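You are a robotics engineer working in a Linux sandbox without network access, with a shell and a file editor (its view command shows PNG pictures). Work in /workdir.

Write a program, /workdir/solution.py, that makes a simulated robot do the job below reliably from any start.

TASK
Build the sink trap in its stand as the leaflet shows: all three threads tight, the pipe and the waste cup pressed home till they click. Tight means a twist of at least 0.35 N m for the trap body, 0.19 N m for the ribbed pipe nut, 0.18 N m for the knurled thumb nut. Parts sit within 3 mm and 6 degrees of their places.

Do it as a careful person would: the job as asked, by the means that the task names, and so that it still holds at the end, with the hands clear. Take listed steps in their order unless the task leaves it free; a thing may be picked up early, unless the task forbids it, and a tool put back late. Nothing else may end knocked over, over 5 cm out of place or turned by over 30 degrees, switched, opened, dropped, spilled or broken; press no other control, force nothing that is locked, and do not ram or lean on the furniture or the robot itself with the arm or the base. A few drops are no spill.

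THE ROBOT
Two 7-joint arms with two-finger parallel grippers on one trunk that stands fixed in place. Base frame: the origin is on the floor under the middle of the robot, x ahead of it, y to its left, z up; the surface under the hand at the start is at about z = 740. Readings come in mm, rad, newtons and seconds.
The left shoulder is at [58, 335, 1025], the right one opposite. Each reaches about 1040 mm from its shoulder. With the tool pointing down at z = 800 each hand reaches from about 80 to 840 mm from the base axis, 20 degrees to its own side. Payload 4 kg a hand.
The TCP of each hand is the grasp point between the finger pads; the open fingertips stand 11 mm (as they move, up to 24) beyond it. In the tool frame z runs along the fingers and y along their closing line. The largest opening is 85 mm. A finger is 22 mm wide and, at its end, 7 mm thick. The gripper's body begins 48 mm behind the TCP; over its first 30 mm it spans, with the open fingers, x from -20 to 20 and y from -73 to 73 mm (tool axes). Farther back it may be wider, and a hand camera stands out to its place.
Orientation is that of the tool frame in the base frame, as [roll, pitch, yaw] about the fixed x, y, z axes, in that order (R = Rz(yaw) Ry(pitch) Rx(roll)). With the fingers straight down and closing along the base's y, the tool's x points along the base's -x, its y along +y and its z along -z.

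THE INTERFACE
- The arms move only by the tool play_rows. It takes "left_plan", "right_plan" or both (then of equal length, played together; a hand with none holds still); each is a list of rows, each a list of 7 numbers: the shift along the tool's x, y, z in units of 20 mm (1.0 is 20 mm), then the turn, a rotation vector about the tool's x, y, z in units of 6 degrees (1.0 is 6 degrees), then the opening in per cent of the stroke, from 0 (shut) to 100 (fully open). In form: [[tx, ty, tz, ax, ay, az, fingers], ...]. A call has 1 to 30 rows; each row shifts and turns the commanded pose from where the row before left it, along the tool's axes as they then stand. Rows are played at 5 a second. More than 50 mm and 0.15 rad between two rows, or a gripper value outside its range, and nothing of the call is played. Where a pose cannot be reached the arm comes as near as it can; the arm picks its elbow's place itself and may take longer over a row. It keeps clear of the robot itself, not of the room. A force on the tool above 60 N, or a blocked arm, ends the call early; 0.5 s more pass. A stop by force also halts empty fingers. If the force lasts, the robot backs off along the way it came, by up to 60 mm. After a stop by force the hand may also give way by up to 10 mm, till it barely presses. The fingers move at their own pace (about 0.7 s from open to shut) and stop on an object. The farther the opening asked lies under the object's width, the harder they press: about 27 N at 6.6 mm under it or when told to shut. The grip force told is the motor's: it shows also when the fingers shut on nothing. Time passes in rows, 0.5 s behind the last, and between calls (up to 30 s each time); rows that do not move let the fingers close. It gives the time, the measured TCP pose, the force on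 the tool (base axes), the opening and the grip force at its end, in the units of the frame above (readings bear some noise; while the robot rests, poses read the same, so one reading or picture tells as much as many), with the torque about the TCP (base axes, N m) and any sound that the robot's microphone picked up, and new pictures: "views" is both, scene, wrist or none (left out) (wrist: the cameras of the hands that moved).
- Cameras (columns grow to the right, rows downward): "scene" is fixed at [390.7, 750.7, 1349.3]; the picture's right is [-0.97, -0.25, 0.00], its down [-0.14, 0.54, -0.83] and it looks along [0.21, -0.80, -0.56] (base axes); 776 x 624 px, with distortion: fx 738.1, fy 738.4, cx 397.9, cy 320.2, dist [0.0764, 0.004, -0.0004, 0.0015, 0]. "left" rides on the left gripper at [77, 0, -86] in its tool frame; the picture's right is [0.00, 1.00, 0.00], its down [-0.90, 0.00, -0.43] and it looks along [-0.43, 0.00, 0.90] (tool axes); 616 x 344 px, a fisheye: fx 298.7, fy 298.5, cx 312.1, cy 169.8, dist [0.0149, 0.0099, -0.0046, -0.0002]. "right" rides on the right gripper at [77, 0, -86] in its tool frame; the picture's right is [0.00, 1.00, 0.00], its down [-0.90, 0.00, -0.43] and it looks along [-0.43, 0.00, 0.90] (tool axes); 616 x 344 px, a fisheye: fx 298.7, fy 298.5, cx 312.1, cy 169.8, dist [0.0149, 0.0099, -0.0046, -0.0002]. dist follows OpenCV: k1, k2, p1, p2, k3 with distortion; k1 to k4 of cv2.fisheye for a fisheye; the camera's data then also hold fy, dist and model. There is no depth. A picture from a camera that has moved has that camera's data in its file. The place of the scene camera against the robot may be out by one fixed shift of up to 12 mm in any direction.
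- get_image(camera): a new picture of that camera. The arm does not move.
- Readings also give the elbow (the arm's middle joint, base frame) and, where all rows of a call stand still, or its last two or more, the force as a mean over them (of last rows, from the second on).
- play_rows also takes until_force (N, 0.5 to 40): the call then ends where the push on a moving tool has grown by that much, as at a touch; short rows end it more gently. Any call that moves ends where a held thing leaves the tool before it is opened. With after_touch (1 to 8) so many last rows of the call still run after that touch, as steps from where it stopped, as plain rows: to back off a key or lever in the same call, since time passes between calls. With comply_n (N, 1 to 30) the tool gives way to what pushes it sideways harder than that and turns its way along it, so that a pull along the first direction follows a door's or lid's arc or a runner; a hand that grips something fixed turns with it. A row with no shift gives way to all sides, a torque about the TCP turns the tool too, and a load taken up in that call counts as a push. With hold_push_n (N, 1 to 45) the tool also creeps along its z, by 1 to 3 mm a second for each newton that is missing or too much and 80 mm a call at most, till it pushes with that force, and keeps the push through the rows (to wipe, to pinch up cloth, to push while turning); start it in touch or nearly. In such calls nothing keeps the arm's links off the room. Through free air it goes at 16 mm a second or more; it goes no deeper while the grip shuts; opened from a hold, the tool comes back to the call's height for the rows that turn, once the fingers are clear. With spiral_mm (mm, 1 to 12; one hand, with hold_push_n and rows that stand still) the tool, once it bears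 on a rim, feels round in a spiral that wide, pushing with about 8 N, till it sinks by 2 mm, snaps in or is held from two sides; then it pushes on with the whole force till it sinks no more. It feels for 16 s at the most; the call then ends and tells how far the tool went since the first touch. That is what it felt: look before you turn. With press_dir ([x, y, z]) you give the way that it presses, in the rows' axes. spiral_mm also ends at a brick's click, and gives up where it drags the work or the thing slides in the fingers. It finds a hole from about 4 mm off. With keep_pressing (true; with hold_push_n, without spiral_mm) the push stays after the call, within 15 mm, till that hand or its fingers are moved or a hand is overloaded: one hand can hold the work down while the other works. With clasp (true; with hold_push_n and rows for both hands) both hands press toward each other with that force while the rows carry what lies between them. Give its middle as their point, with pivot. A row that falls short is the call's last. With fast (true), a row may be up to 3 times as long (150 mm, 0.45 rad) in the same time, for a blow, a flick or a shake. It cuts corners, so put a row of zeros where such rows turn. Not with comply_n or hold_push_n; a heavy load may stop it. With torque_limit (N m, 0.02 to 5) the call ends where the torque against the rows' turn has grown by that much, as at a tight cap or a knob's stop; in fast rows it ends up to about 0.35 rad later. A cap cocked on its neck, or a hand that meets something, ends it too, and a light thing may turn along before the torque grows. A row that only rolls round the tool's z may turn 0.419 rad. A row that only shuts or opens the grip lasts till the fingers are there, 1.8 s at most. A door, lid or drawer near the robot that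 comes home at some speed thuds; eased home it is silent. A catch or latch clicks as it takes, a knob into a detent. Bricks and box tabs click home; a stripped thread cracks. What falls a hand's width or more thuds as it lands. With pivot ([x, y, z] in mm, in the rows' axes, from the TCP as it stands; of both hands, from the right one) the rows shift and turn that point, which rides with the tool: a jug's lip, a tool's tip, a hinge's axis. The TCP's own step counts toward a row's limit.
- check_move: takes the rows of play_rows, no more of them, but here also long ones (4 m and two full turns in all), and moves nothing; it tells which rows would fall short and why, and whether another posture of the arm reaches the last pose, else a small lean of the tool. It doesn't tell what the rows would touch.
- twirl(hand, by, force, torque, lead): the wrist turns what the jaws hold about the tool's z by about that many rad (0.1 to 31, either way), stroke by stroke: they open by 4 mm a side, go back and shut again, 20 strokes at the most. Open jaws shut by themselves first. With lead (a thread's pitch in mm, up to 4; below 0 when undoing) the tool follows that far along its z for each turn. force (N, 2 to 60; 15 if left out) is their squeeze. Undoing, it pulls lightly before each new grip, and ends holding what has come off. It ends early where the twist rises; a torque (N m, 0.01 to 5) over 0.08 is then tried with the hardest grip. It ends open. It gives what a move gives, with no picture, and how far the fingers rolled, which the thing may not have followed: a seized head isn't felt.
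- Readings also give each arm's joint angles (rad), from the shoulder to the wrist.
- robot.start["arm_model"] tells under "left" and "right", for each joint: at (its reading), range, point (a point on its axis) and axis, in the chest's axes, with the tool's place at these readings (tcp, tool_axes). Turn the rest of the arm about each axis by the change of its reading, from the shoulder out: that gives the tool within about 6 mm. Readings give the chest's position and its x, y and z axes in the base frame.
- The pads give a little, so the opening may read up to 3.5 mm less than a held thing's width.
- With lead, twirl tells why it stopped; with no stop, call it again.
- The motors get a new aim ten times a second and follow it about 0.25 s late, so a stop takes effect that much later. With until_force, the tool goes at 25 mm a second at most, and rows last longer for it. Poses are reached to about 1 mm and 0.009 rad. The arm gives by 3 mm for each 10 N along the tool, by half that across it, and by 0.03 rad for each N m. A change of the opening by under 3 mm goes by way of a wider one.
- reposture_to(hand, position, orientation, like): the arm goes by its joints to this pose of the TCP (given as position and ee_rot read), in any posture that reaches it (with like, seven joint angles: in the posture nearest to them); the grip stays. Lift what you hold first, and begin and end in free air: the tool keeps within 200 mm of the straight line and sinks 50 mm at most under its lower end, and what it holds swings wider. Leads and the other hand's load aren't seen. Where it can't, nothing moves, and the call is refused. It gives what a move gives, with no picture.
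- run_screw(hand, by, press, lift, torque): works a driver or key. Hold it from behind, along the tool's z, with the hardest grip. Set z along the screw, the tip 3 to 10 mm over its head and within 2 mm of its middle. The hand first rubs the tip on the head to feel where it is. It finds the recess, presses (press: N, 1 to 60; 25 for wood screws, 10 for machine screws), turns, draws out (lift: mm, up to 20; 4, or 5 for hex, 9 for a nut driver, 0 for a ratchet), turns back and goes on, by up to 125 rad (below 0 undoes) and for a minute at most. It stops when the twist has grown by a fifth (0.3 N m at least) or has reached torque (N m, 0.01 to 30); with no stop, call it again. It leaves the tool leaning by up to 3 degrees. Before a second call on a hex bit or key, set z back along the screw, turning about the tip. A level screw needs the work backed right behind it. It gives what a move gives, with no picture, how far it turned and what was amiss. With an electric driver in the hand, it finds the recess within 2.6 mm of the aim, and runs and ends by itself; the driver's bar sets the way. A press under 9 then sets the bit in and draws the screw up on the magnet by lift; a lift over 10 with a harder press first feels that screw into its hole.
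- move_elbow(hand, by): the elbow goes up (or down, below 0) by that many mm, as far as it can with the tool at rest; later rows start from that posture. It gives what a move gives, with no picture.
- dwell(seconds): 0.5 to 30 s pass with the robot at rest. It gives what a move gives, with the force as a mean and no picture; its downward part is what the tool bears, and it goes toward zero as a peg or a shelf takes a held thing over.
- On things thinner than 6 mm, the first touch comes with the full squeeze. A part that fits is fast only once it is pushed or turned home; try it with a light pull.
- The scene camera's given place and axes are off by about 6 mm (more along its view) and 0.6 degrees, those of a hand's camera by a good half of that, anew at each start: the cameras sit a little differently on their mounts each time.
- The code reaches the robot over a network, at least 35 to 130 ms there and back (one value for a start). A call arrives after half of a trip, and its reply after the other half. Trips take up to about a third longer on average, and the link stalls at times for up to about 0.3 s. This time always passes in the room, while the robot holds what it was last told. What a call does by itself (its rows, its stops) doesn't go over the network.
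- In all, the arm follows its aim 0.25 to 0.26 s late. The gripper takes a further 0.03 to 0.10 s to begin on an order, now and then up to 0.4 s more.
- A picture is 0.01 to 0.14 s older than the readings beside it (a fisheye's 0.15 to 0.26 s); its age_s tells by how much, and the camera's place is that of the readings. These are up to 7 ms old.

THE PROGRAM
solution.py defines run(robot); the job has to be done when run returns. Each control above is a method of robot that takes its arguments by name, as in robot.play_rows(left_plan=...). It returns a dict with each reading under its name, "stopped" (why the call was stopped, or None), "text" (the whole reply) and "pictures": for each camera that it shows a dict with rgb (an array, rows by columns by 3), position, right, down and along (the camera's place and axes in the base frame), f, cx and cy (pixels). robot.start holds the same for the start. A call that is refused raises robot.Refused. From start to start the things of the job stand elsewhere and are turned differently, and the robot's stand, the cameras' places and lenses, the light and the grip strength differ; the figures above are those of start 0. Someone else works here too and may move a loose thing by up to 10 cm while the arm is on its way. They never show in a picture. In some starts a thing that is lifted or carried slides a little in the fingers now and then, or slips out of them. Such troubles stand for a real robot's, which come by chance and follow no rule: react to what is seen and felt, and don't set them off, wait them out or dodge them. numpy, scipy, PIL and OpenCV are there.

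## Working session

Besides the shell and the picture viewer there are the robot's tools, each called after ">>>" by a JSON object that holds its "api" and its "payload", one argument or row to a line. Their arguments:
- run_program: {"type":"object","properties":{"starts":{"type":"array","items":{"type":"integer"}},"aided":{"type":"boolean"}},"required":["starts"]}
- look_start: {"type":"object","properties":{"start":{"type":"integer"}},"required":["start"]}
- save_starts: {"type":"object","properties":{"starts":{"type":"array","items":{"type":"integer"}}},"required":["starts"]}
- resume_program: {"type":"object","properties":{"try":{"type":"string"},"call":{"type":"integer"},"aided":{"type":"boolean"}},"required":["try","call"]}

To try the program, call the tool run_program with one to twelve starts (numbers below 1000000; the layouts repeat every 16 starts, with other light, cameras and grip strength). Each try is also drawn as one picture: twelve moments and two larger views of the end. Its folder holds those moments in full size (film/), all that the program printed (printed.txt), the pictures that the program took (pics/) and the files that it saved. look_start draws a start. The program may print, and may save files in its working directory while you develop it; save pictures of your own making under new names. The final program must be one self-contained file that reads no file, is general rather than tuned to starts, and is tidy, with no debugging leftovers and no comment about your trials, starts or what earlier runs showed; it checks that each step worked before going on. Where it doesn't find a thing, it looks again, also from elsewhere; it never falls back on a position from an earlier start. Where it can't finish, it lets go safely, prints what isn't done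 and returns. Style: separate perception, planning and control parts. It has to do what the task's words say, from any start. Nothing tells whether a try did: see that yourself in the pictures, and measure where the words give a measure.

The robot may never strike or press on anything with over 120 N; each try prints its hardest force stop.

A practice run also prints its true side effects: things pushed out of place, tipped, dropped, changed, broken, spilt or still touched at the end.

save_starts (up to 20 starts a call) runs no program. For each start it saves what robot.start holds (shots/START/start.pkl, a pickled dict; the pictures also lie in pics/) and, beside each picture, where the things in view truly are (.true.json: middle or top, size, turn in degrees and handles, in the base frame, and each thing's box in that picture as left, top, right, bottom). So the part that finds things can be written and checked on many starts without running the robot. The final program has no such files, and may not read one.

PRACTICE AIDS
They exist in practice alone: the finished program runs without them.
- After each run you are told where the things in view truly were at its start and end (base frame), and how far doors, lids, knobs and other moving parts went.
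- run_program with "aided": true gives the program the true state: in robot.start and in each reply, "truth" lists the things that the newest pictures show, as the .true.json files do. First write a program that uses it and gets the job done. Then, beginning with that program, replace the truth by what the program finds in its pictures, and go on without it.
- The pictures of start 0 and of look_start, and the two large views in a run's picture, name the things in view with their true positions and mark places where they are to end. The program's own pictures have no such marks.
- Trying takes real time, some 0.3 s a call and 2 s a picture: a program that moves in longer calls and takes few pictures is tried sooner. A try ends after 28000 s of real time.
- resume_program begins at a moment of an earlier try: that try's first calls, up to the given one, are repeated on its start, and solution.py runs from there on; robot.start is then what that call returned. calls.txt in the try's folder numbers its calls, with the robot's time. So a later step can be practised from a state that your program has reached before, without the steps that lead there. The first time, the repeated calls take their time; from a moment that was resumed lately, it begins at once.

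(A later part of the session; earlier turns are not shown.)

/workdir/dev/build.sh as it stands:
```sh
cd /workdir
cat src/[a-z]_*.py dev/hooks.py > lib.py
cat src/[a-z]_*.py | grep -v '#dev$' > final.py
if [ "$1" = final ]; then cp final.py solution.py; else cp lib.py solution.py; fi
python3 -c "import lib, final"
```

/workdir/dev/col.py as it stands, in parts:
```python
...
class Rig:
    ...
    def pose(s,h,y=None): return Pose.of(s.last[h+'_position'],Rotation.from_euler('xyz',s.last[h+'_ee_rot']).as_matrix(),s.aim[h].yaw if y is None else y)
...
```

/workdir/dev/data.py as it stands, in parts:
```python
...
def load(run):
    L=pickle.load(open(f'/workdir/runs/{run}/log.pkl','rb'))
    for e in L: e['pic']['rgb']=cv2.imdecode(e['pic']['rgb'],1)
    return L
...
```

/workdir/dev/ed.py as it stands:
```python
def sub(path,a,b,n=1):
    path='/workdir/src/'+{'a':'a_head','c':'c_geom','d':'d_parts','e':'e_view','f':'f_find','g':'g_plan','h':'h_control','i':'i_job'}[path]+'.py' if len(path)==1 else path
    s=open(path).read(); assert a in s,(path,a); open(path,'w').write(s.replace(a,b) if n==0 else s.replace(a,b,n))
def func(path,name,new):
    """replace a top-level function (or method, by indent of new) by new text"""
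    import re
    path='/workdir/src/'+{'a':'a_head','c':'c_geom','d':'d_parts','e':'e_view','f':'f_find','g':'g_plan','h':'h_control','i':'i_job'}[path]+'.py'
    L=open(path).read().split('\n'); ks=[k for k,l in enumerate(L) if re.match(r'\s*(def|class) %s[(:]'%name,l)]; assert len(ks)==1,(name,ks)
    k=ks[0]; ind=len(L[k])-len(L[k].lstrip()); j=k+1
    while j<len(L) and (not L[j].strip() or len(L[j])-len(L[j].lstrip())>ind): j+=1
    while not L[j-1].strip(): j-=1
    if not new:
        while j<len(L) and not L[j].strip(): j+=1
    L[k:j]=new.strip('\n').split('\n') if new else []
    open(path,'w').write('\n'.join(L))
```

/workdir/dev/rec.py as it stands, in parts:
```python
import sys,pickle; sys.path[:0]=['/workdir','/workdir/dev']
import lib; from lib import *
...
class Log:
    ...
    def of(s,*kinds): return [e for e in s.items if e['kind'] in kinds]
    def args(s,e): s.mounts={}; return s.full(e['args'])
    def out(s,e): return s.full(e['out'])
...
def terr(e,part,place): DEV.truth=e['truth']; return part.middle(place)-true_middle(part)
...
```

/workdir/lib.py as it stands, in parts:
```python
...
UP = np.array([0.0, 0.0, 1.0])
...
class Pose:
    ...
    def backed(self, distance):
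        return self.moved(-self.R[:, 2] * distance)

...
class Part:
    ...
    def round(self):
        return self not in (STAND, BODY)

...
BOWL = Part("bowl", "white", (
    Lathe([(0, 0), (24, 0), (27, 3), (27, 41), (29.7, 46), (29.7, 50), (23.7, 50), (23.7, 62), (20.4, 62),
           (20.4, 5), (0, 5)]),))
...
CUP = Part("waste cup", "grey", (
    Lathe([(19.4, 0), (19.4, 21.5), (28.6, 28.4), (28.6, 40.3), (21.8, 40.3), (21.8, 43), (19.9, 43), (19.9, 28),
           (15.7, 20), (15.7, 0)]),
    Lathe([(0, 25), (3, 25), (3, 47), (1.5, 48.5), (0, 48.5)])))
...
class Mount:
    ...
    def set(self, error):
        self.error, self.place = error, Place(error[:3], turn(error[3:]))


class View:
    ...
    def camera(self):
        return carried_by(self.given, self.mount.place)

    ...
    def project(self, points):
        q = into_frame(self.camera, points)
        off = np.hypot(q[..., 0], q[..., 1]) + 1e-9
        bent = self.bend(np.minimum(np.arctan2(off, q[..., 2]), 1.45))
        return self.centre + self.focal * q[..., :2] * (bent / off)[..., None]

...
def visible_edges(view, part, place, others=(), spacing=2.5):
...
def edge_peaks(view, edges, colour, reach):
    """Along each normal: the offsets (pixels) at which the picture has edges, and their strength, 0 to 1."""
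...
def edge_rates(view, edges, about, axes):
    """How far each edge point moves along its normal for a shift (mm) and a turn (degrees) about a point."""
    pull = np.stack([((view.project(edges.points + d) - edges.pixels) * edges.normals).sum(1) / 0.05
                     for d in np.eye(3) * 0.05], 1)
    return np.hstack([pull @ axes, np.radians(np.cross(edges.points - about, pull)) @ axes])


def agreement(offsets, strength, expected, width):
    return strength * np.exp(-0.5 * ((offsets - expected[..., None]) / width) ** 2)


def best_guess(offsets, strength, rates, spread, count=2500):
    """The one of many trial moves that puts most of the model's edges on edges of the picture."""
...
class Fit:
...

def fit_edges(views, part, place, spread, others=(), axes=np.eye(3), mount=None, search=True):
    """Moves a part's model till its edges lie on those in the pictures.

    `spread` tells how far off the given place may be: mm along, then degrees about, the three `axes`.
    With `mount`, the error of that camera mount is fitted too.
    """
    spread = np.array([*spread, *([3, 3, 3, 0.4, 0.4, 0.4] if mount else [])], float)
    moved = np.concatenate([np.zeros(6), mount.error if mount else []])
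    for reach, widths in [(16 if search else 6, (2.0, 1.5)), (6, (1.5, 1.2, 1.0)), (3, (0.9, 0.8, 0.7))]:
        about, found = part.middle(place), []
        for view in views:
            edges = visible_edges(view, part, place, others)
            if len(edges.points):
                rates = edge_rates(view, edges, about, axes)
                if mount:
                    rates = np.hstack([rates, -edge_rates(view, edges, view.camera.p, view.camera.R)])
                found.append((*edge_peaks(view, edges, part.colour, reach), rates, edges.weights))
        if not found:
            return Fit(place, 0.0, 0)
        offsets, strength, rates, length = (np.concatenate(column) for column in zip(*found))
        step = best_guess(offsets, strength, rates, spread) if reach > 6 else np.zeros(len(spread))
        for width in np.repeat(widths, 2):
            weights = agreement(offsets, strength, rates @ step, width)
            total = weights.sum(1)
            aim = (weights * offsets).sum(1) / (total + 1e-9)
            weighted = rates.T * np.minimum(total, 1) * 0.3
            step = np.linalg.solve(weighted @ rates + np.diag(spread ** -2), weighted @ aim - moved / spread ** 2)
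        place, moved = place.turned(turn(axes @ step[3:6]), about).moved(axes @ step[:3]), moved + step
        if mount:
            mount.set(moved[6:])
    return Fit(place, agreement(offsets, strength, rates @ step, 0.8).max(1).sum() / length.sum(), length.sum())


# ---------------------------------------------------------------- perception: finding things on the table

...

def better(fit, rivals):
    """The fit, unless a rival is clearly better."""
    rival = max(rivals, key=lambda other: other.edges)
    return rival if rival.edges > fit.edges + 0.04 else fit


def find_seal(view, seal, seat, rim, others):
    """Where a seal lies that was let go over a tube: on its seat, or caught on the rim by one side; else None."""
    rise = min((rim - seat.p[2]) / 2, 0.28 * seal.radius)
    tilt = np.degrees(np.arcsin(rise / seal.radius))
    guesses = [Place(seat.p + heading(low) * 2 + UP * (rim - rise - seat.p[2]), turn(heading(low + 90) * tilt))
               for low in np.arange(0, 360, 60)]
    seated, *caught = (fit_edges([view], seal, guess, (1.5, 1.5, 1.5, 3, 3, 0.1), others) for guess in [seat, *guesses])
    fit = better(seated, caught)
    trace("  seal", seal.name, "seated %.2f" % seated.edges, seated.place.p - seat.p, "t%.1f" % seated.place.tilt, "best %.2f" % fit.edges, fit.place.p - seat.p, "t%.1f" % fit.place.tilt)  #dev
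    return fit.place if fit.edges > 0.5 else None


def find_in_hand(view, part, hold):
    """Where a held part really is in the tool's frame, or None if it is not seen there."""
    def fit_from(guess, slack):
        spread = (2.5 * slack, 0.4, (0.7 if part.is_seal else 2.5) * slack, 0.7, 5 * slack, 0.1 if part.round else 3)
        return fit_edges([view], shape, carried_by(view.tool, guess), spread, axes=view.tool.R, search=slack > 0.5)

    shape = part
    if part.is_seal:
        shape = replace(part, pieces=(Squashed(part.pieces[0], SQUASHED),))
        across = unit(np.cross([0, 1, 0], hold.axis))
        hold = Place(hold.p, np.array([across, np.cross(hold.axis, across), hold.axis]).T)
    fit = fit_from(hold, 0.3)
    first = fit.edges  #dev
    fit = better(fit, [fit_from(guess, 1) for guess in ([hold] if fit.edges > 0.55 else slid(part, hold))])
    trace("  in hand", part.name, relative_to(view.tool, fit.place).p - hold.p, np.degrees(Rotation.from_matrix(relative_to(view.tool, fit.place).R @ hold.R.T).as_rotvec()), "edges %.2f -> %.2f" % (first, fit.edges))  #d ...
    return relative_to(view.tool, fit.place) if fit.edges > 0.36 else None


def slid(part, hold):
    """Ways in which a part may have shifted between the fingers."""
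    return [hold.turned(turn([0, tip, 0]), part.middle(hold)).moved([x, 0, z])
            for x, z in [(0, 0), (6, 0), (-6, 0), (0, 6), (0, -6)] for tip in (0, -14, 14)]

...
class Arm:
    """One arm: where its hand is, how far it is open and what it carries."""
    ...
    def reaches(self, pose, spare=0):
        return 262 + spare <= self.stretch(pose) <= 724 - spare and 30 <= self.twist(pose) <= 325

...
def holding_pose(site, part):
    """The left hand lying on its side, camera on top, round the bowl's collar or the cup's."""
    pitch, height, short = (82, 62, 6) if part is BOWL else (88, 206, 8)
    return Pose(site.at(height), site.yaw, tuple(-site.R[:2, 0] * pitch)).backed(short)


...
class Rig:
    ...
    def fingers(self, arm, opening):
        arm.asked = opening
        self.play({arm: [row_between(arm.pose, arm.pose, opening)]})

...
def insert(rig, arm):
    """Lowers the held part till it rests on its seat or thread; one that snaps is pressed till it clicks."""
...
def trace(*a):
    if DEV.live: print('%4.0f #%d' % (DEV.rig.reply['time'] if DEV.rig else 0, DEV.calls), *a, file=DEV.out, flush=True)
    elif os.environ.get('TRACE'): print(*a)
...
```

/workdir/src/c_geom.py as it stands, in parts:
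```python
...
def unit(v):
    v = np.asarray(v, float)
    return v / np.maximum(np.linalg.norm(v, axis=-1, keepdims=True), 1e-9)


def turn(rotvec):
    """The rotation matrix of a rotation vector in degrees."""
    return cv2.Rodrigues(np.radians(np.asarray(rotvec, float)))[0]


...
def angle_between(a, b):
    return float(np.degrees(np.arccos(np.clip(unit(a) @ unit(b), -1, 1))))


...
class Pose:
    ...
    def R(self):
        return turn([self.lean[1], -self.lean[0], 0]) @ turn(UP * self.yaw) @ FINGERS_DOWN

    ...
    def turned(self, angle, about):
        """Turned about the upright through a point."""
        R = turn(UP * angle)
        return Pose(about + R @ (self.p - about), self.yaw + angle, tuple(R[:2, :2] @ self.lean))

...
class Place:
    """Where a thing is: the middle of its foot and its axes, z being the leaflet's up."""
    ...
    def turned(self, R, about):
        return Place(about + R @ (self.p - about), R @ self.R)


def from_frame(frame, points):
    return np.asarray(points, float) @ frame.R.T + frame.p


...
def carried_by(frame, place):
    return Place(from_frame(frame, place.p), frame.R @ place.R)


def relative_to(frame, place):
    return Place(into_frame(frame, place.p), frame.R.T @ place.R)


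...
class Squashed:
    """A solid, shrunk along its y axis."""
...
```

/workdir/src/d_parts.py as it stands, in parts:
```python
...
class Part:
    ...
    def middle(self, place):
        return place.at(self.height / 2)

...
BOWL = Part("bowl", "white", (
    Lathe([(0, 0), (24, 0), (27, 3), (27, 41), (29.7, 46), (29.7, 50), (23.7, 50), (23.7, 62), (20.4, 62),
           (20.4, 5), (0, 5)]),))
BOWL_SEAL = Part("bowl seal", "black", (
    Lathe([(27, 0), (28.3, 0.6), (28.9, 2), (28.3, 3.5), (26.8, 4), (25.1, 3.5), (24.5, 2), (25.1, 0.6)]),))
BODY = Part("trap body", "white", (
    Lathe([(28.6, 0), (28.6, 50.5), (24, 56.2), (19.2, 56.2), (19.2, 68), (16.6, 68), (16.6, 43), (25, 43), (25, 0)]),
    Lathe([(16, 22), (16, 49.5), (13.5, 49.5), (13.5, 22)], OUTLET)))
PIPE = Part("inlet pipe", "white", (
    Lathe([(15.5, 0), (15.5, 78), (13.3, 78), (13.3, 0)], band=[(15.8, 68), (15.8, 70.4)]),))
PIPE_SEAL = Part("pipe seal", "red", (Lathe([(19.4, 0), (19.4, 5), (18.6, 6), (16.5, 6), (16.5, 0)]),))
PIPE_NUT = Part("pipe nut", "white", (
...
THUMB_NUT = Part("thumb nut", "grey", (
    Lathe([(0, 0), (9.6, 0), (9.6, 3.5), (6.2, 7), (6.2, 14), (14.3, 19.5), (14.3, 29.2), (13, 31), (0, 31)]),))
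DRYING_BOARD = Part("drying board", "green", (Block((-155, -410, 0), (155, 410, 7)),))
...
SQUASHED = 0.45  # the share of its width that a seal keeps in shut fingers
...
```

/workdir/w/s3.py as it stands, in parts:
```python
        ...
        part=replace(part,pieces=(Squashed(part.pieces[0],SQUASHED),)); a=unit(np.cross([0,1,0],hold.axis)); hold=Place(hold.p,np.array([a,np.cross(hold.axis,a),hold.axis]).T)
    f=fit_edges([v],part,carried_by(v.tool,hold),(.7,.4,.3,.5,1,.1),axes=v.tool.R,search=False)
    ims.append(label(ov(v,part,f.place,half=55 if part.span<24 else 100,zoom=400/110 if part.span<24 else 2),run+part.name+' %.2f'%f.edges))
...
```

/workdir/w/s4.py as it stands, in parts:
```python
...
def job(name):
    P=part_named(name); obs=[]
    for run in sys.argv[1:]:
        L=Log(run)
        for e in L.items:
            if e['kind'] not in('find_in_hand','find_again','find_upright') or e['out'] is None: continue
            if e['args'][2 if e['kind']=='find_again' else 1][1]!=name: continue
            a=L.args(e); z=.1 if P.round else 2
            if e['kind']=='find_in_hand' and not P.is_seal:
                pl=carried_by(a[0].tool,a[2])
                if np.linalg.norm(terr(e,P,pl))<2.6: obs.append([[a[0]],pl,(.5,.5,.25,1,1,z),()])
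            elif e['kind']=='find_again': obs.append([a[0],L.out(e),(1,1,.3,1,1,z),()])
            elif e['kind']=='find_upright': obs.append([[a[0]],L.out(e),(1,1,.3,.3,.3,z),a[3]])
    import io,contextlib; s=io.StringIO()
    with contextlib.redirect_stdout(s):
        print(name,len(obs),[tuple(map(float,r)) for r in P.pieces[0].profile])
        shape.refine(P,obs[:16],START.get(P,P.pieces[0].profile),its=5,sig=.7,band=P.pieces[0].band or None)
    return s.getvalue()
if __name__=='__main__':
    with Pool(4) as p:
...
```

```bash
cd /workdir; cat > w/e2.py <<'E'
import sys; sys.path[:0]=['/workdir/dev']
from ed import *
sub('d','''(27, 41), (29.7, 46), (29.7, 50), (23.7, 50), (23.7, 62), (20.4, 62),
           (20.4, 5), (0, 5)]),))''','''(27, 41), (29.7, 44.7), (29.7, 50), (24, 50), (24, 60.5), (22.5, 62),
           (20.4, 62), (20.4, 5), (0, 5)]),))''')
sub('d','[(27, 0), (28.3, 0.6), (28.9, 2), (28.3, 3.5), (26.8, 4), (25.1, 3.5), (24.5, 2), (25.1, 0.6)]','[(27, 0), (28.5, 0.5), (28.9, 2), (28.5, 3.5), (26.8, 4), (25.1, 3.5), (24.5, 2), (24.9, 0.6)]')
sub('d','[(28.6, 0), (28.6, 50.5), (24, 56.2), (19.2, 56.2), (19.2, 68), (16.6, 68), (16.6, 43), (25, 43), (25, 0)]','[(28.7, 0), (28.7, 49.7), (24, 55.3), (19, 55.3), (19, 68), (16.8, 68), (16.8, 42.3), (25, 42.3), (25, 0)]')
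sub('d','[(19.4, 0), (19.4, 5), (18.6, 6), (16.5, 6), (16.5, 0)]','[(19.4, 0), (19.4, 5.5), (18.6, 6), (16.7, 6), (17, 0)]')
sub('d','(14.3, 19.5), (14.3, 29.2), (13, 31)','(14.2, 19.3), (14.2, 28.7), (12.6, 31)')
sub('d','[(15.5, 0), (15.5, 78), (13.3, 78), (13.3, 0)], band=[(15.8, 68), (15.8, 70.4)]','[(15.5, 0), (15.5, 78), (13.8, 78), (13.8, 0)], band=[(15.8, 68), (15.8, 71.2)]')
func('e','fit_edges','''
def fit_edges(views, part, place, spread, others=(), axes=np.eye(3), mount=None, search=True):
    """Moves a part's model till its edges lie on those in the pictures.

    `spread` tells how far off the given place may be: mm along, then degrees about, the three `axes`.
    With `mount`, the error of that camera mount is fitted too. Blur may swell or shrink the outline a little.
    """
    spread = np.array([*spread, *([3, 3, 3, 0.4, 0.4, 0.4] if mount else []), 0.6], float)
    moved, step = np.concatenate([np.zeros(6), mount.error if mount else [], [0]]), np.zeros(len(spread))
    for reach, widths in [(16 if search else 6, (2.0, 1.5)), (6, (1.5, 1.2, 1.0)), (3, (0.9, 0.8, 0.7))]:
        about, found = part.middle(place), []
        for view in views:
            edges = visible_edges(view, part, place, others)
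            if len(edges.points):
                rates = [edge_rates(view, edges, about, axes), edges.sided]
                if mount:
                    rates.insert(1, -edge_rates(view, edges, view.camera.p, view.camera.R))
                found.append((*edge_peaks(view, edges, part.colour, reach), np.column_stack(rates), edges.weights))
        if not found:
            return Fit(place, 0.0, 0)
        offsets, strength, rates, length = (np.concatenate(column) for column in zip(*found))
        step = best_guess(offsets, strength, rates, spread) if reach > 6 else np.append(step[:-1] * 0, step[-1])
        for width in np.repeat(widths, 2):
            weights = agreement(offsets, strength, rates @ step, width)
            total = weights.sum(1)
            aim = (weights * offsets).sum(1) / (total + 1e-9)
            weighted = rates.T * np.minimum(total, 1) * 0.3
            step = np.linalg.solve(weighted @ rates + np.diag(spread ** -2), weighted @ aim - moved / spread ** 2)
        place = place.turned(turn(axes @ step[3:6]), about).moved(axes @ step[:3])
        moved[:-1] += step[:-1]
        if mount:
            mount.set(moved[6:-1])
    return Fit(place, agreement(offsets, strength, rates @ step, 0.8).max(1).sum() / length.sum(), length.sum())
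''')
func('f','find_in_hand','''
def find_in_hand(view, part, hold):
    """Where a held part really is in the tool's frame, or None if it is not seen there."""
    def fit_from(guess, spread):
        return fit_edges([view], shape, carried_by(view.tool, guess), (*spread, 0.1 if part.round else 3),
                         axes=view.tool.R, search=spread[2] > 1)

    shape = part
    if part.is_seal:
        shape = replace(part, pieces=(Squashed(part.pieces[0], SQUASHED),))
        across = unit(np.cross([0, 1, 0], hold.axis))
        hold = Place(hold.p, np.array([across, np.cross(hold.axis, across), hold.axis]).T)
    fit = fit_from(hold, (0.7, 0.4, 0.4, 0.7, 2))
    first = fit.edges  #dev
    if fit.edges < 0.6:
        rival = better(fit, [fit_from(guess, (1.5, 0.4, 1.5, 0.7, 4)) for guess in slid(part, hold, view.tool)])
        skins = [view.project(from_frame(each.place, shape.skin)) for each in (fit, rival)]
        if max(np.abs(end(skins[0], 0) - end(skins[1], 0)).max() for end in (np.min, np.max)) > 4:
            fit = rival
    trace("  in hand", part.name, relative_to(view.tool, fit.place).p - hold.p, np.degrees(Rotation.from_matrix(relative_to(view.tool, fit.place).R @ hold.R.T).as_rotvec()), "edges %.2f -> %.2f" % (first, fit.edges))  #dev
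    return relative_to(view.tool, fit.place) if fit.edges > 0.36 else None
''')
func('f','slid','''
def slid(part, hold, tool):
    """Ways in which a part may have sunk and tipped between the fingers."""
    down, pads = unit(-UP @ tool.R * (1, 0, 1)), np.array([0, 0, 9.0])
    return [hold.turned(turn([0, tip, 0]), pads).moved(down * drop)
            for drop in ((0,) if part.is_seal else (0, 4, 9)) for tip in (0, -9, 9, -20, 20)]
''')
E
python3 w/e2.py; sh dev/build.sh; cat > w/s2.py <<'E'
import sys; sys.path[:0]=['/workdir/dev']
from rec import *
import os,io,contextlib
from multiprocessing import Pool
def job(run):
  s=io.StringIO()
  with contextlib.redirect_stdout(s):
    L=Log(run); print('---',run); rng=np.random.default_rng(1)
    for e in L.of('find_in_hand')[:14]:
        v,part,hold=L.args(e); os.environ['TRACE']='1'; h=find_in_hand(v,part,hold); os.environ['TRACE']=''
        if h:
            true=carried_by(v.tool,h); out=[]
            for d,t in ((3,0),(6,5),(2,-12)):
                g=hold.turned(turn([0,-t,0]),np.array([0,0,9.])).moved(-unit(-UP@v.tool.R*(1,0,1))*(d/3 if part.is_seal else d)); k=find_in_hand(v,part,g)
                out.append(None if k is None else '%s %.0f'%((k.p-h.p)[::2],angle_between(k.axis,h.axis)))
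            print('      err',terr(e,part,true),out)
  return s.getvalue()
if __name__=='__main__':
  with Pool(3) as p: print(''.join(p.map(job,sys.argv[1:])).replace('\n      ',' '))
E
time OMP_NUM_THREADS=1 OPENBLAS_NUM_THREADS=1 python3 w/s2.py 033_start0 033_start7 033_start11 | sed -E 's/  +/ /g; s/\[ /[/g; s/ \]/]/g; s/in hand//; s/edges//'
```

```text
--- 033_start0
  stand [0. -0.2 0.6] [0.1 -0.5 1.4]  0.56 -> 0.56 err [1. 0.2 -1.1] ['[-0.1 0.8] 0', '[-0. 0.5] 0', '[-0.2 0.6] 0']
  bowl [-0.2 -0.5 0.] [-0.1 0.3 -0.]  0.65 -> 0.65 err [0.8 -0.2 0.5] ['[0.7 -2.8] 0', '[-0.1 0.] 0', '[0.1 0.] 0']
  bowl seal [-0.9 -0.4 -0.2] [-0.3 0.5 -0.]  0.67 -> 0.67 err [0.9 -0.2 0.5] ['[0.5 -0.9] 1', '[0.7 -1.5] 0', '[1.8 -2.7] 3']
  trap body [0.5 -0.3 -0.3] [-0.2 0.3 -0.3]  0.65 -> 0.65 err [1. -0.3 -0.2] ['[0.1 -2.4] 1', '[0.4 -0.8] 0', '[0.4 -0.8] 0']
  inlet pipe [-0.3 -0.3 0.2] [0.2 -0.5 -0.]  0.51 -> 0.51 err [-0.4 0.2 -0.9] [None, '[-2.2 1.4] 2', '[0.7 -1.1] 0']
  inlet pipe [0.2 -0.2 0.1] [-0.3 0.2 -0.]  0.52 -> 0.52 err [1.2 -0.6 0.1] ['[-0.4 0.9] 0', '[-0.4 1.2] 0', '[-0.1 0.8] 0']
  pipe seal [0.2 0.4 0.1] [0. -0.1 -0.]  0.87 -> 0.87 err [1.7 0.5 -0.3] ['[0.6 -0.8] 1', '[0.1 -0.2] 0', '[0.5 -0.6] 1']
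  pipe nut [-0.1 0. 0.] [-0. 0.7 0.]  0.54 -> 0.54 err [0.6 0.4 0.3] ['[1.6 -2.6] 0', '[0.5 -0.5] 3', '[2.6 -2.4] 8']
  waste cup [0. -0.2 -0.1] [-0.3 0.1 -0.]  0.63 -> 0.63 err [1.5 0.7 -0.3] ['[2.2 -1.3] 2', '[0.2 -0.3] 0', '[6.1 0.] 8']
  waste cup [-0. 0.4 -0.1] [0.2 0.1 -0.]  0.68 -> 0.68 err [0.9 0.4 0.4] ['[1.1 -2.5] 0', '[0.1 -0.2] 0', '[0. -0.1] 0']
  sink gasket [-0.3 0.1 -0.3] [-0. -1. -0.]  0.72 -> 0.72 err [0.7 1. -0.] ['[0.5 -0.9] 1', '[-0.1 -1.7] 4', '[2.9 -4.3] 4']
  waste flange [-0.5 0.2 -0.1] [0.2 0.4 -0.]  0.69 -> 0.69 err [1.4 0.2 -0.8] ['[0.8 -2.8] 1', '[0. -0.2] 0', '[-1.5 1.8] 2']
  thumb nut [0.1 -0.2 0.] [-0.1 -0.3 -0.]  0.59 -> 0.59 err [1.4 -0.7 -0.1] [None, '[-11.1 -2.2] 25', '[-4.1 1.2] 8']
--- 033_start7
  stand [0.3 -0.2 0.7] [0.2 -0.2 -1.4]  0.52 -> 0.52 err [-0.1 -0.1 -1.] ['[0. 0.3] 0', '[-0. 0.5] 0', '[0. 0.4] 0']
  bowl [0.7 0.4 0.2] [-0. 0.6 0.]  0.66 -> 0.66 err [-0.3 -0.5 -0.3] ['[0.6 -2.9] 1', '[0.1 -0.] 0', '[0.1 -0.1] 0']
  bowl seal [-0.4 0.2 -0.3] [0. -1.7 0.]  0.80 -> 0.80 err [-1.5 0.7 -0.7] ['[0.5 -0.9] 1', '[0.8 -1.4] 1', '[2. -3.] 3']
  trap body [-0.7 0.5 -0.3] [-0.2 0.1 3.6]  0.65 -> 0.65 err [-0.6 -0.8 -0.2] ['[-0.1 -2.6] 1', '[0.1 -0.4] 0', '[0.1 -0.5] 0']
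  inlet pipe [0.4 0.3 0.2] [-0.4 0.3 -0.]  0.63 -> 0.63 err [-0.9 0.4 -0.] ['[0.6 -3.] 1', '[-0.3 0.3] 0', '[-0.1 0.6] 0']
  pipe seal [0.1 -0.3 -0.] [-0. -1.1 0.]  0.74 -> 0.74 err [-1.1 -0.6 0.1] ['[0.5 -0.8] 1', '[1.1 -1.6] 1', '[0.7 -1.] 1']
  pipe nut [0.1 -0.4 0.1] [0.2 -0.6 -0.]  0.58 -> 0.58 err [-0.5 -0.6 -0.] ['[1.8 -2.6] 3', '[-0.7 0.8] 0', '[2.7 -2.5] 10']
  pipe nut [-0.2 -0.1 -0.] [0. -0. 0.]  0.59 -> 0.59 err [-1. 0.1 0.1] ['[1.8 -2.4] 3', '[-0.4 0.5] 0', '[2.6 -2.4] 10']
  pipe nut [-0.5 0.1 -0.1] [-0.1 -0.2 0.]  0.60 -> 0.60 err [-2. -0.3 -0.5] ['[1.8 -2.4] 3', '[0.1 -0.1] 0', '[2.6 -2.4] 10']
  pipe nut [0.5 -0.2 0.1] [-0. 0.1 0.]  0.59 -> 0.59 err [-1. -0.6 -0.2] ['[1.8 -2.5] 3', '[0.2 -0.1] 0', '[2.4 -2.2] 9']
  waste cup [-0.3 -0.4 0.] [-0.2 0.3 -0.]  0.67 -> 0.67 err [-1.2 -0.7 0.4] ['[2.3 -1.7] 2', '[-0.2 0.1] 0', '[-0.2 0.2] 0']
  sink gasket [-0.2 -0.1 -0.1] [0.1 0.1 0.]  0.59 -> 0.59 err [-1.5 -0.5 -0.8] ['[0.4 -0.9] 0', '[1. -2.] 1', '[1.4 -2.2] 2']
  waste flange [-0.7 -0.4 -0.1] [-0.1 0.2 0.]  0.68 -> 0.68 err [-1.9 -0.8 -0.3] ['[1.8 -2.5] 2', '[0. -0.2] 0', '[-0.1 -0.1] 0']
  waste flange [-0.1 -0. -0.1] [-0. -0.2 -0.]  0.69 -> 0.69 err [-1.6 -0.9 -1.1] ['[0.9 -2.7] 0', '[0.6 -0.9] 1', '[0.8 -1.] 1']
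--- 033_start11
  bowl [0.4 -0. -0.1] [-0.1 0.1 -0.]  0.66 -> 0.66 err [0.9 -0.3 -0.] ['[0.6 -2.6] 0', '[0.3 -0.3] 0', '[0.3 -0.3] 0']
  bowl seal [-0.6 -0.7 -0.3] [-0. -0.9 -0.]  0.79 -> 0.79 err [1.2 0. -0.8] ['[0.5 -0.9] 1', '[0.8 -1.4] 1', '[1.9 -2.9] 3']
  trap body [0.6 -0. -0.] [-0.1 0.4 -0.5]  0.66 -> 0.66 err [0.8 -0.3 -0.6] ['[0.4 -2.6] 1', '[0.6 -0.7] 0', '[0.6 -0.8] 0']
  inlet pipe [0.7 0. 0.3] [-0.5 0.4 -0.]  0.58 -> 0.58 err [1.6 -0.3 0.2] ['[0.5 -2.9] 1', '[-0.4 1.1] 0', '[-0.1 0.8] 0']
  pipe seal [-0.1 0.4 -0.] [-0. -0.5 -0.]  0.75 -> 0.75 err [1.8 0.2 0.3] ['[0.6 -0.8] 1', '[0.2 -0.4] 0', '[0.6 -0.8] 1']
  pipe nut [-0.2 0.6 -0.1] [-0.1 -1.2 -0.]  0.43 -> 0.43 err [2.1 0.7 1.] ['[1.7 -2.3] 1', '[0.8 -0.8] 1', None]
  pipe nut [0.1 0.3 0.] [-0.2 0.2 -0.]  0.44 -> 0.44 err [2.1 0.1 1.3] ['[1.2 -2.7] 1', '[0.8 -0.8] 1', None]
  pipe nut [-0.3 0. -0.] [0. -0.4 -0.]  0.23 -> 0.23
  pipe nut [-1.1 0.2 -0.2] [-0.1 -0.5 0.]  0.21 -> 0.21
  pipe nut [-0.3 -0.6 -0.] [0. -0.6 0.]  0.20 -> 0.20
  pipe nut [-0.3 0.1 -0.1] [0. -0.1 -0.]  0.23 -> 0.23
  pipe nut [-0.9 0.3 -0.2] [-0.1 -0.7 -0.]  0.21 -> 0.21
  pipe nut [-8.1 -0.4 6.6] [-0.1 -19.6 0.]  0.18 -> 0.22
  pipe nut [-0.3 -0.1 -0.1] [0. -0.5 0.]  0.23 -> 0.23

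real	0m34.239s
user	1m1.121s
sys	0m3.276s
```

```bash
cd /workdir; cat > w/e3.py <<'E'
import sys; sys.path[:0]=['/workdir/dev']
from ed import *
func('f','find_in_hand','''
def find_in_hand(view, part, hold):
    """Where a held part really is in the tool's frame, or None if it is not seen there."""
    def fit_from(guess):
        spread = (0.45, 0.4, 0.6 if part.is_seal else 1.5, 0.7, 3, 0.1 if part.round else 3)
        return fit_edges([view], shape, carried_by(view.tool, guess), spread, axes=view.tool.R)

    shape = part
    if part.is_seal:
        shape = replace(part, pieces=(Squashed(part.pieces[0], SQUASHED),))
        across = unit(np.cross([0, 1, 0], hold.axis))
        hold = Place(hold.p, np.array([across, np.cross(hold.axis, across), hold.axis]).T)
    fit = fit_from(hold)
    first = fit.edges  #dev
    if fit.edges < 0.62:
        fit = better(fit, [fit_from(guess) for guess in slid(part, hold, view.tool)], by=0.07)
    trace("  in hand", part.name, relative_to(view.tool, fit.place).p - hold.p, np.degrees(Rotation.from_matrix(relative_to(view.tool, fit.place).R @ hold.R.T).as_rotvec()), "edges %.2f -> %.2f" % (first, fit.edges))  #dev
    return relative_to(view.tool, fit.place) if fit.edges > 0.36 else None
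''')
func('f','slid','''
def slid(part, hold, tool):
    """Ways in which a part may have sunk, tipped or moved across between the fingers."""
    down, pads = unit(-UP @ tool.R * (1, 0, 1)), np.array([0, 0, 9.0])
    return [*(hold.turned(turn([0, tip, 0]), pads).moved(down * drop)
              for drop in ((0,) if part.is_seal else (0, 4, 9)) for tip in (0, -8, 8, -18, 18)),
            *(hold.moved([x, 0, 0]) for x in (-6, -3, 3, 6))]
''')
sub('f','def better(fit, rivals):','def better(fit, rivals, by):')
sub('f','fit.edges + 0.04 else','fit.edges + by else')
sub('f','better(seated, caught)','better(seated, caught, by=0.04)')
E
python3 w/e3.py; sh dev/build.sh; time OMP_NUM_THREADS=1 OPENBLAS_NUM_THREADS=1 python3 w/s2.py 033_start0 033_start7 033_start11 | sed -E 's/  +/ /g; s/\[ /[/g; s/ \]/]/g; s/in hand//; s/edges//' | grep err
```

```text
  stand [-0.1 -0.5 1.3] [0.4 -0.3 1.5]  0.58 -> 0.58 err [0.9 0.4 -1.7] ['[0.1 -0.2] 0', '[0.1 -0.2] 0', '[0.4 -0.3] 0']
  bowl [-0.1 -0.4 -0.] [-0.2 0.4 -0.]  0.65 -> 0.65 err [0.8 -0.2 0.5] ['[0.2 -0.2] 0', '[-0.4 0.1] 0', '[-0.5 0.3] 0']
  bowl seal [-0.5 -0.4 -0.7] [-0.3 0.8 -0.]  0.67 -> 0.67 err [1.2 -0.5 1.] ['[0.3 -0.6] 1', '[-0. -0.7] 1', '[0.7 -1.] 1']
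  trap body [0.6 -0.2 -0.7] [-0.3 0.2 -0.4]  0.67 -> 0.67 err [1.2 -0.3 0.2] ['[0.1 -0.3] 0', '[0.5 -0.5] 0', '[0.9 -0.7] 0']
  inlet pipe [-0.5 -0.3 0.1] [0.2 -1. 0.]  0.51 -> 0.51 err [-0.2 0.1 -0.7] ['[-2.1 1.6] 1', '[-0.2 -0.4] 1', '[-1.5 1.3] 1']
  inlet pipe [0.2 -0.3 0.5] [-0.4 0.4 -0.]  0.55 -> 0.55 err [1.1 -0.4 -0.3] ['[-0.2 -2.1] 1', '[2.5 -7.7] 2', '[1.3 -3.5] 1']
  pipe seal [0.1 0.4 0.2] [0. -0.2 -0.]  0.86 -> 0.86 err [1.6 0.4 -0.4] ['[0.3 -0.6] 0', '[0.9 -1.5] 2', '[1.9 -2.2] 3']
  pipe nut [-0.1 0. 0.] [-0.1 -0. -0.]  0.54 -> 0.54 err [0.7 0.4 0.3] ['[0.5 -0.5] 2', '[-0.1 0.3] 2', '[0.7 -0.6] 2']
  waste cup [0.1 -0.2 -0.2] [-0.3 0.1 -0.]  0.63 -> 0.63 err [1.5 0.7 -0.2] ['[1.5 -0.4] 1', '[1.6 -0.7] 1', '[0.5 0.1] 1']
  waste cup [0. 0.4 -0.1] [0.1 0.2 -0.]  0.68 -> 0.68 err [1. 0.4 0.5] ['[0.2 -0.2] 0', '[0.1 -0.1] 0', '[-0.6 0.4] 0']
  sink gasket [-0.1 0.1 -0.6] [-0. -0.8 -0.]  0.74 -> 0.74 err [0.8 1.1 0.3] ['[0.4 -0.6] 0', '[0.2 -0.6] 0', '[0.7 -1.] 1']
  waste flange [-0.1 0.1 -0.5] [0.2 0.8 -0.]  0.69 -> 0.69 err [1.6 0.3 -0.3] ['[0.3 -0.5] 0', '[-0.5 0.2] 1', '[-1. 1.3] 1']
  thumb nut [-0.1 -0.2 0.4] [-0.1 -0.2 -0.]  0.62 -> 0.62 err [1.4 -0.7 -0.5] ['[-1.7 4.1] 1', '[-10.7 -1.8] 23', '[-4.6 4.3] 4']
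  stand [0.2 -0.4 1.1] [0.4 -0.1 -1.2]  0.54 -> 0.54 err [-0.2 -0.2 -1.4] ['[0. -0.1] 0', '[0.1 -0.1] 0', '[0.3 -0.1] 0']
  bowl [0.5 0.4 0.5] [-0. 0.5 0.]  0.66 -> 0.66 err [-0.4 -0.4 -0.6] ['[0.2 -0.2] 0', '[0.2 -0.2] 0', '[0.6 -0.4] 0']
  bowl seal [-0.2 0.2 -0.6] [0. -1.5 0.]  0.82 -> 0.82 err [-1.4 0.6 -0.4] ['[0.3 -0.6] 1', '[0.2 -0.6] 0', '[0.7 -1.] 1']
  trap body [-0.5 0.5 -0.7] [-0.1 0.1 3.9]  0.65 -> 0.65 err [-0.6 -0.9 0.2] ['[0. -0.2] 0', '[0.6 -0.2] 0', '[-2.7 1.2] 2']
  inlet pipe [0.3 0.2 0.6] [-0.4 0.5 0.]  0.64 -> 0.64 err [-1.1 0.6 -0.4] ['[0.1 -0.3] 0', '[0.4 0.1] 0', '[3.3 -1.1] 2']
  pipe seal [0.1 -0.3 0.] [-0.1 -1.3 0.]  0.72 -> 0.72 err [-1.1 -0.6 0.] ['[0.3 -0.6] 0', '[0.9 -1.4] 1', '[0.8 -0.9] 1']
  pipe nut [-0.1 -0.4 0.4] [0.1 -1. -0.]  0.59 -> 0.59 err [-0.7 -0.7 -0.3] ['[0.2 -0.3] 0', '[-0.3 0.3] 0', '[-0. 0.] 0']
  pipe nut [-0.1 -0.1 -0.1] [0. -0. 0.]  0.59 -> 0.59 err [-0.9 0.1 0.2] ['[0.3 -0.3] 0', '[-0. -0.1] 0', '[-0.1 0.] 0']
  pipe nut [-0.2 0.1 -0.3] [-0.1 -0.1 0.]  0.59 -> 0.59 err [-1.8 -0.2 -0.3] ['[0.3 -0.3] 0', '[-0. -0.1] 0', '[-0.4 0.4] 1']
  pipe nut [0.2 -0.1 0.4] [-0. -0.3 0.]  0.59 -> 0.59 err [-1.2 -0.7 -0.5] ['[0.3 -0.4] 1', '[0.1 -0.2] 2', '[0.4 -0.4] 1']
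  waste cup [-0.1 -0.4 -0.] [-0.2 0.4 0.]  0.66 -> 0.66 err [-1.1 -0.6 0.5] ['[0.6 -0.4] 0', '[-0. -0.1] 0', '[-0.5 0.2] 0']
  sink gasket [-0.1 -0.1 -0.2] [0.1 0.2 0.]  0.59 -> 0.59 err [-1.5 -0.5 -0.7] ['[0.3 -0.7] 0', '[0.7 -1.6] 1', '[2.3 -1.1] 8']
  waste flange [-0.3 -0.4 -0.6] [-0.1 0.6 0.]  0.66 -> 0.66 err [-1.6 -0.7 0.2] ['[0.3 -0.5] 0', '[-0.4 0.2] 1', '[-0.5 0.5] 1']
  waste flange [0. -0. -0.2] [-0. -0.1 -0.]  0.69 -> 0.69 err [-1.5 -0.9 -1.] ['[0.3 -0.5] 0', '[-0.4 0.2] 1', '[1.2 -1.5] 1']
  bowl [0.4 -0. -0.] [-0.1 0.1 -0.]  0.66 -> 0.66 err [0.9 -0.3 -0.1] ['[0.1 -0.2] 0', '[-0.7 0.3] 1', '[0.7 -0.4] 0']
  bowl seal [-0.3 -0.7 -0.6] [-0. -0.7 -0.]  0.81 -> 0.81 err [1.4 -0.1 -0.4] ['[0.3 -0.6] 1', '[0.1 -0.6] 1', '[0.7 -1.] 1']
  trap body [0.5 -0. 0.] [-0.1 0.3 -0.5]  0.65 -> 0.65 err [0.7 -0.2 -0.7] ['[0.1 -0.4] 0', '[0.6 -0.4] 0', '[1.4 -1.3] 1']
  inlet pipe [0.4 0. 1.] [-0.5 0.6 -0.]  0.62 -> 0.62 err [1.2 -0.1 -0.5] ['[0.1 -0.4] 0', '[0.3 0.1] 0', '[3.2 -0.8] 2']
  pipe seal [-0.1 0.4 -0.1] [-0. -0.5 -0.]  0.75 -> 0.75 err [1.8 0.2 0.4] ['[0.3 -0.5] 0', '[0.9 -1.3] 1', '[0.8 -1.] 1']
  pipe nut [-0.1 0.6 -0.2] [-0.1 -1.3 -0.]  0.44 -> 0.44 err [2.1 0.7 1.] ['[1. -1.] 1', '[1.2 -1.6] 0', '[1.4 -1.3] 2']
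  pipe nut [0.1 0.3 0.] [-0.1 0.1 -0.]  0.44 -> 0.44 err [2.1 0.1 1.3] ['[1. -1.1] 1', '[1.2 -2.3] 1', '[2.2 -1.9] 3']
real	0m35.702s
user	1m4.589s
sys	0m3.096s
```

```bash
cd /workdir; for s in 0 3 7 11; do echo "--- $s"; grep -vE "'taken'" runs/033_start$s/trace.txt | grep -E -B1 "fell short|PRINT|holder|elbow|!" | grep -v "^--" | grep -vE "heard|in hand|upright|while trying to put on the pipe nut" | sed -E 's/([0-9]\.[0-9])[0-9]{3,}/\1/g; s/  +/ /g; s/\[ /[/g; s/ \]/]/g' | cut -c1-230 | head -26; done
```

```text
--- 0
 236 #134 == tighten the trap body
 242 #135 elbow left [340.8 640.3 983.7] [74.1 -264.8 255.5]
 248 #137 holder [-0.2 1.2 -0.2 1.7 -1.4 1.3 2.9] [444. 421.2 1165.8]
 392 #204 grasp inlet pipe ('left', P([469.7 99.7 767.3] y180 l[-38. -0.]), 52, 47)
 398 #207 ! ['left hand out of reach, approached as far as the arm can: row 3 (row 3: joint 6 at its end (1 is at the shoulder); short by 4.0 mm and 0.017 rad)']
 398 #207 travel fell short [('left', P([566.2 179.9 859.8] y180 l[-38. -0.]), P([497.5 99.7 802.8] y180 l[-38. -0.]))]
 409 #215 grasp inlet pipe ('left', P([470.5 99.8 766.9] y180 l[-38. -0.]), 52, 47)
 417 #218 ! ['left hand out of reach, approached as far as the arm can: row 3 (row 3: joint 6 at its end (1 is at the shoulder); short by 8.0 mm and 0.017 rad)']
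 417 #218 travel fell short [('left', P([565.9 174.3 860.7] y180 l[-37. -0.]), P([498.3 99.8 802.3] y180 l[-38. -0.]))]
 478 #254 > located inlet pipe L([401.3 99.7 756.1] t90.6 y147) err [1.3 -0.3 0.7] T(439 100 z733-777 t90 y-89)
 478 #254 PRINT While trying to put on the inlet pipe: the inlet pipe does not stay where it is seen.
 488 #262 grasp inlet pipe ('left', P([471.8 99.7 768.6] y180 l[-39. -0.]), 52, 47)
 494 #265 ! ['left hand out of reach, approached as far as the arm can: row 3 (row 3: joint 6 at its end (1 is at the shoulder); short by 8.0 mm and 0.017 rad)']
 494 #265 travel fell short [('left', P([564.2 177. 860.8] y180 l[-38. -0.]), P([499.9 99.7 803.7] y180 l[-39. -0.]))]
 540 #293 grasp inlet pipe ('left', P([471.9 99.8 768.5] y180 l[-39. -0.]), 52, 47)
 548 #296 ! ['left hand out of reach, approached as far as the arm can: row 3 (row 3: joint 6 at its end (1 is at the shoulder); short by 8.0 mm and 0.017 rad)']
 548 #296 travel fell short [('left', P([563.4 178.1 860.5] y180 l[-38. -0.]), P([499.9 99.8 803.7] y180 l[-39. -0.]))]
 559 #304 grasp inlet pipe ('left', P([472. 99.6 768.6] y180 l[-39. -0.]), 52, 47)
 566 #307 ! ['left hand out of reach, approached as far as the arm can: row 3 (row 3: joint 6 at its end (1 is at the shoulder); short by 5.0 mm and 0.017 rad)']
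 566 #307 travel fell short [('left', P([562.8 180.3 861.3] y180 l[-38. -0.]), P([500.2 99.6 803.6] y180 l[-39. -0.]))]
 577 #313 > located inlet pipe L([401.6 99.7 756.1] t90.4 y171) err [1.6 -0.2 0.9] T(439 100 z733-777 t90 y-89)
 577 #313 PRINT While trying to put on the inlet pipe: the inlet pipe does not stay where it is seen.
 639 #351 grasp inlet pipe ('left', P([470.4 99.8 767.1] y180 l[-38. -0.]), 52, 47)
 646 #354 ! ['left hand out of reach, approached as far as the arm can: row 3 (row 3: joint 6 at its end (1 is at the shoulder); short by 4.0 mm and 0.0 rad)']
 646 #354 travel fell short [('left', P([563.1 178.4 859.2] y180 l[-38. 0.]), P([498.3 99.8 802.4] y180 l[-38. -0.]))]
 657 #362 grasp inlet pipe ('left', P([470.4 99.7 767.3] y180 l[-38. -0.]), 52, 47)
--- 3
 165 #79 PRINT While trying to put on the bowl: the stand is not where it was built.
 180 #88 PRINT While trying to put on the bowl: the stand is not where it was built.
 196 #97 PRINT While trying to put on the bowl: the stand is not where it was built.
 212 #106 PRINT While trying to put on the bowl: the stand is not where it was built.
 220 #110 PRINT Not done: put on the bowl; put on the bowl seal; put on the trap body; tighten the trap body; turn the outlet along the stand; put on the inlet pipe; put on the pipe seal; put on the pipe nut; tighten the pipe nut;
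--- 7
 226 #126 == tighten the trap body
 230 #127 elbow left [435.9 484.4 1134.2] [-36.6 -247.7 116.5]
 234 #129 elbow left [466.1 423.4 1081.9] [-18.8 -200.1 59.7]
 236 #130 holder [0.2 1.3 -0.1 2.3 1.1 -1.6 0.4] [462.6 265.8 1139.9]
 244 #135 > tower trap body L([423.2 -120.1 820.] t0.0 y-47) err [-0.6 0.3 0.] T(424 -120 z820-889 t0 y-47)
 249 #136 elbow right [349.1 -413.6 1320.2] [-146.5 162.5 92.2]
 392 #213 > lined up trap body L([423.8 -120.4 814.] t0.0 y-90) err [-1.4 0.1 0.] T(425 -121 z814-882 t0 y-91)
 500 #290 == tighten the pipe nut
 509 #293 holder [0.4 1.3 0.1 2.3 1. -1.8 0.3] [441. 190.5 1142.]
 628 #346 > lifted waste cup L([778.5 -83.3 779.2] t0.1 y0) err [-0.4 -0.4 0.4] T(779 -83 z779-827 t0 y-24)
 632 #347 elbow right [216.6 -457.8 1395.5] [-134.3 137.2 49.9]
 637 #352 > lined up inlet pipe L([422.9 -120.3 858.5] t0.0 y-30) err [-1.1 -0.3 0.5] T(424 -120 z858-936 t0 y-53)
 705 #396 > put on waste cup L([423.3 -119.7 920.] t0.0 y-0) err [-1.7 0.3 0.2] T(425 -120 z920-968 t0 y-26)
 707 #397 elbow right [284.1 -425.9 1367.7] [-118.3 143.4 60.4]
 773 #446 set down thumb nut P([670. -362.2 778.1] y-270 l[-0. -22.])
 777 #447 ! ['stopped in row 18 (right hand): the held thing left the tool; the commanded pose is now the measured one']
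 777 #447 PRINT While trying to put on the thumb nut: the thumb nut left the fingers.
 876 #515 > lined up waste flange L([424.2 -120.1 953.] t0.0 y0) err [-0.8 -0.1 -1.5] T(425 -120 z952-973 t4 y119)
 882 #520 == tighten the thumb nut
 890 #523 holder [0.4 1. 0.2 2.4 1.1 -1.8 0.1] [381.6 201.9 1263.8]
 900 #530 > tower thumb nut L([424. -121. 962.] t0.0 y-134) err [-1. -0. 0.5] T(425 -121 z962-993 t0 y-88)
1051 #598 PRINT The trap is built.
--- 11
 102 #42 found stand L([527. 17. 745.9] t0.3 y70) a15583 s0.41 e0.51
 116 #52 elbow left [281. 394.9 1377.5] [-116.7 -122.1 50.5]
 118 #53 elbow right [286. -398.5 1370.9] [-121.9 125.2 54.8]
 221 #115 > located stand L([526.7 16.9 746.5] t0.0 y70) err [0.7 -0.1 -0.5] T(526 17 z747-791 t0 y-110)
 221 #115 PRINT While trying to set up the stand: the stand does not stay where it is seen.
 332 #200 == tighten the trap body
 337 #201 elbow left [290.1 678.9 965.5] [111.3 -288.1 293.3]
 342 #202 ! ['left hand out of reach, approached as far as the arm can: row 1']
 343 #203 elbow left [346.6 637.5 1051.6] [95.1 -239.6 129.4]
 344 #204 ! ['left hand out of reach, approached as far as the arm can: row 1']
 344 #204 holder [-0.8 1.5 -0.9 2. -1.2 0.5 3.1] [346. 635.1 1052.]
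 445 #247 stroke 46/90 True dz 0.0 [-0.8 -0.5 0.1] [0. 0. -0.1] 56.8 [] T(528 18 z821-890 t1 y-105)
 451 #252 elbow left [308.3 670.1 1048.7] [92.3 -277.4 210.3]
 454 #253 ! ['left hand out of reach, approached as far as the arm can: row 1']
 508 #279 > lined up trap body L([528.4 16.9 821.] t0.0 y-110) err [0.9 0. 0.] T(528 17 z821-889 t0 y-110)
 625 #353 PRINT While trying to put on the pipe nut: the inlet pipe is not where it was built.
 643 #362 PRINT While trying to put on the pipe nut: the inlet pipe is not where it was built.
 661 #371 PRINT While trying to put on the pipe nut: the inlet pipe is not where it was built.
 679 #380 PRINT While trying to put on the pipe nut: the inlet pipe is not where it was built.
 686 #384 PRINT Not done: put on the pipe nut; tighten the pipe nut; put on the waste cup; put on the sink gasket; put on the waste flange; put on the thumb nut; tighten the thumb nut; turn the outlet along the stand; press the sn
```

```bash
cd /workdir; cat > w/k1.py <<'E'
import sys; sys.path[:0]=['/workdir/dev','/workdir']
from lib import *
import pickle
from scipy.optimize import least_squares
S=pickle.load(open('shots/0/start.pkl','rb')); M=S['arm_model']['left']
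J=M['joints'] if isinstance(M,dict) and 'joints' in M else M
print({k:(v if k!='joints' else None) for k,v in M.items()}); print([j['range'] for j in J])
C=np.array(S['chest position']) if 'chest position' in S else np.array([0,0,1024.8])
def fk(q):
    p=np.array(M['tcp'],float); R=np.array(M['tool_axes'],float).T; el=np.array(J[3]['point'],float)
    for k in range(6,-1,-1):
        T=turn(np.array(J[k]['axis'])*np.degrees(q[k]-J[k]['at'])); o=np.array(J[k]['point']); p=o+T@(p-o); R=T@R
        if k<3: el=o+T@(el-o)
    return p+C,R,el+C
def ik(pose,like):
    def f(q,w):
        p,R,_=fk(q); return np.r_[(p-pose.p)/100,Rotation.from_matrix(R@pose.R.T).as_rotvec(),w*(q-like)]
    q=np.array(like,float)
    for w in(.1,.01,.001): q=least_squares(f,q,args=(w,)).x
    return q,fk(q)[2]
if __name__=='__main__':
  print(fk([j['at'] for j in J]))
  np.set_printoptions(precision=2)
  for like in ([.2,.7,0,2,1,-1.2,0],[0,.6,0,2,-2,1.2,3.1]):
    print('like',like)
    for x,y,side in((425,-120,95),(425,-120,125),(530,0,110),(600,100,95),(600,-100,125),(400,100,115),(600,100,125)):
      site=Place(np.array([x,y,747.]),turn(UP*side))
      for part in(BOWL,CUP):
        h=holding_pose(site,part)
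        if Arm('left',1).reaches(h,10): print(x,y,side,part.name,*[np.round(a,2) for a in ik(h,np.array(like))],*[np.round(a,2) for a in ik(h.backed(80),np.array(like))][:1])
    pre=replace(h,p=np.array([430,300,1000.])); print('pre',*ik(pre,np.array(like)))
E
python3 w/k1.py
```

```text
{'at': [-0.39846, 0.31259, -1.03481, 1.51948, 0.2693, 1.46224, 2.49704], 'range': [[-3.05433, 3.05433], [-2.19911, 2.19911], [-3.05433, 3.05433], [0.03491, 2.53073], [-3.05433, 3.05433], [-2.04204, 2.04204], [-3.05433, 3.05433]], 'point': [[60.0, 330.0, -128.4], [57.9, 335.0, 0.0], [115.1, 365.9, 200.2], [171.2, 386.0, 402.0], [333.3, 256.6, 381.2], [417.4, 193.2, 369.8], [417.4, 193.0, 202.3]], 'axis': [[0.0, 0.0, -1.0], [-0.388, 0.9217, 0.0], [0.2835, 0.1193, 0.9515], [0.5559, 0.7881, -0.2645], [0.7949, -0.597, -0.1081], [0.6005, 0.7996, 0.0], [0.0003, -0.0002, -1.0]], 'slides': [False, False, False, False, False, False, False], 'tcp': [417.4, 193.0, 60.3], 'tool_axes': [[-1.0, -0.0005, -0.0003], [-0.0005, 1.0, -0.0002], [0.0003, -0.0002, -1.0]]}Traceback (most recent call last):
  File "/workdir/w/k1.py", line 7, in <module>
    print({k:(v if k!='joints' else None) for k,v in M.items()}); print([j['range'] for j in J])
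                                                                         ~^^^^^^^^^
TypeError: string indices must be integers, not 'str'
```

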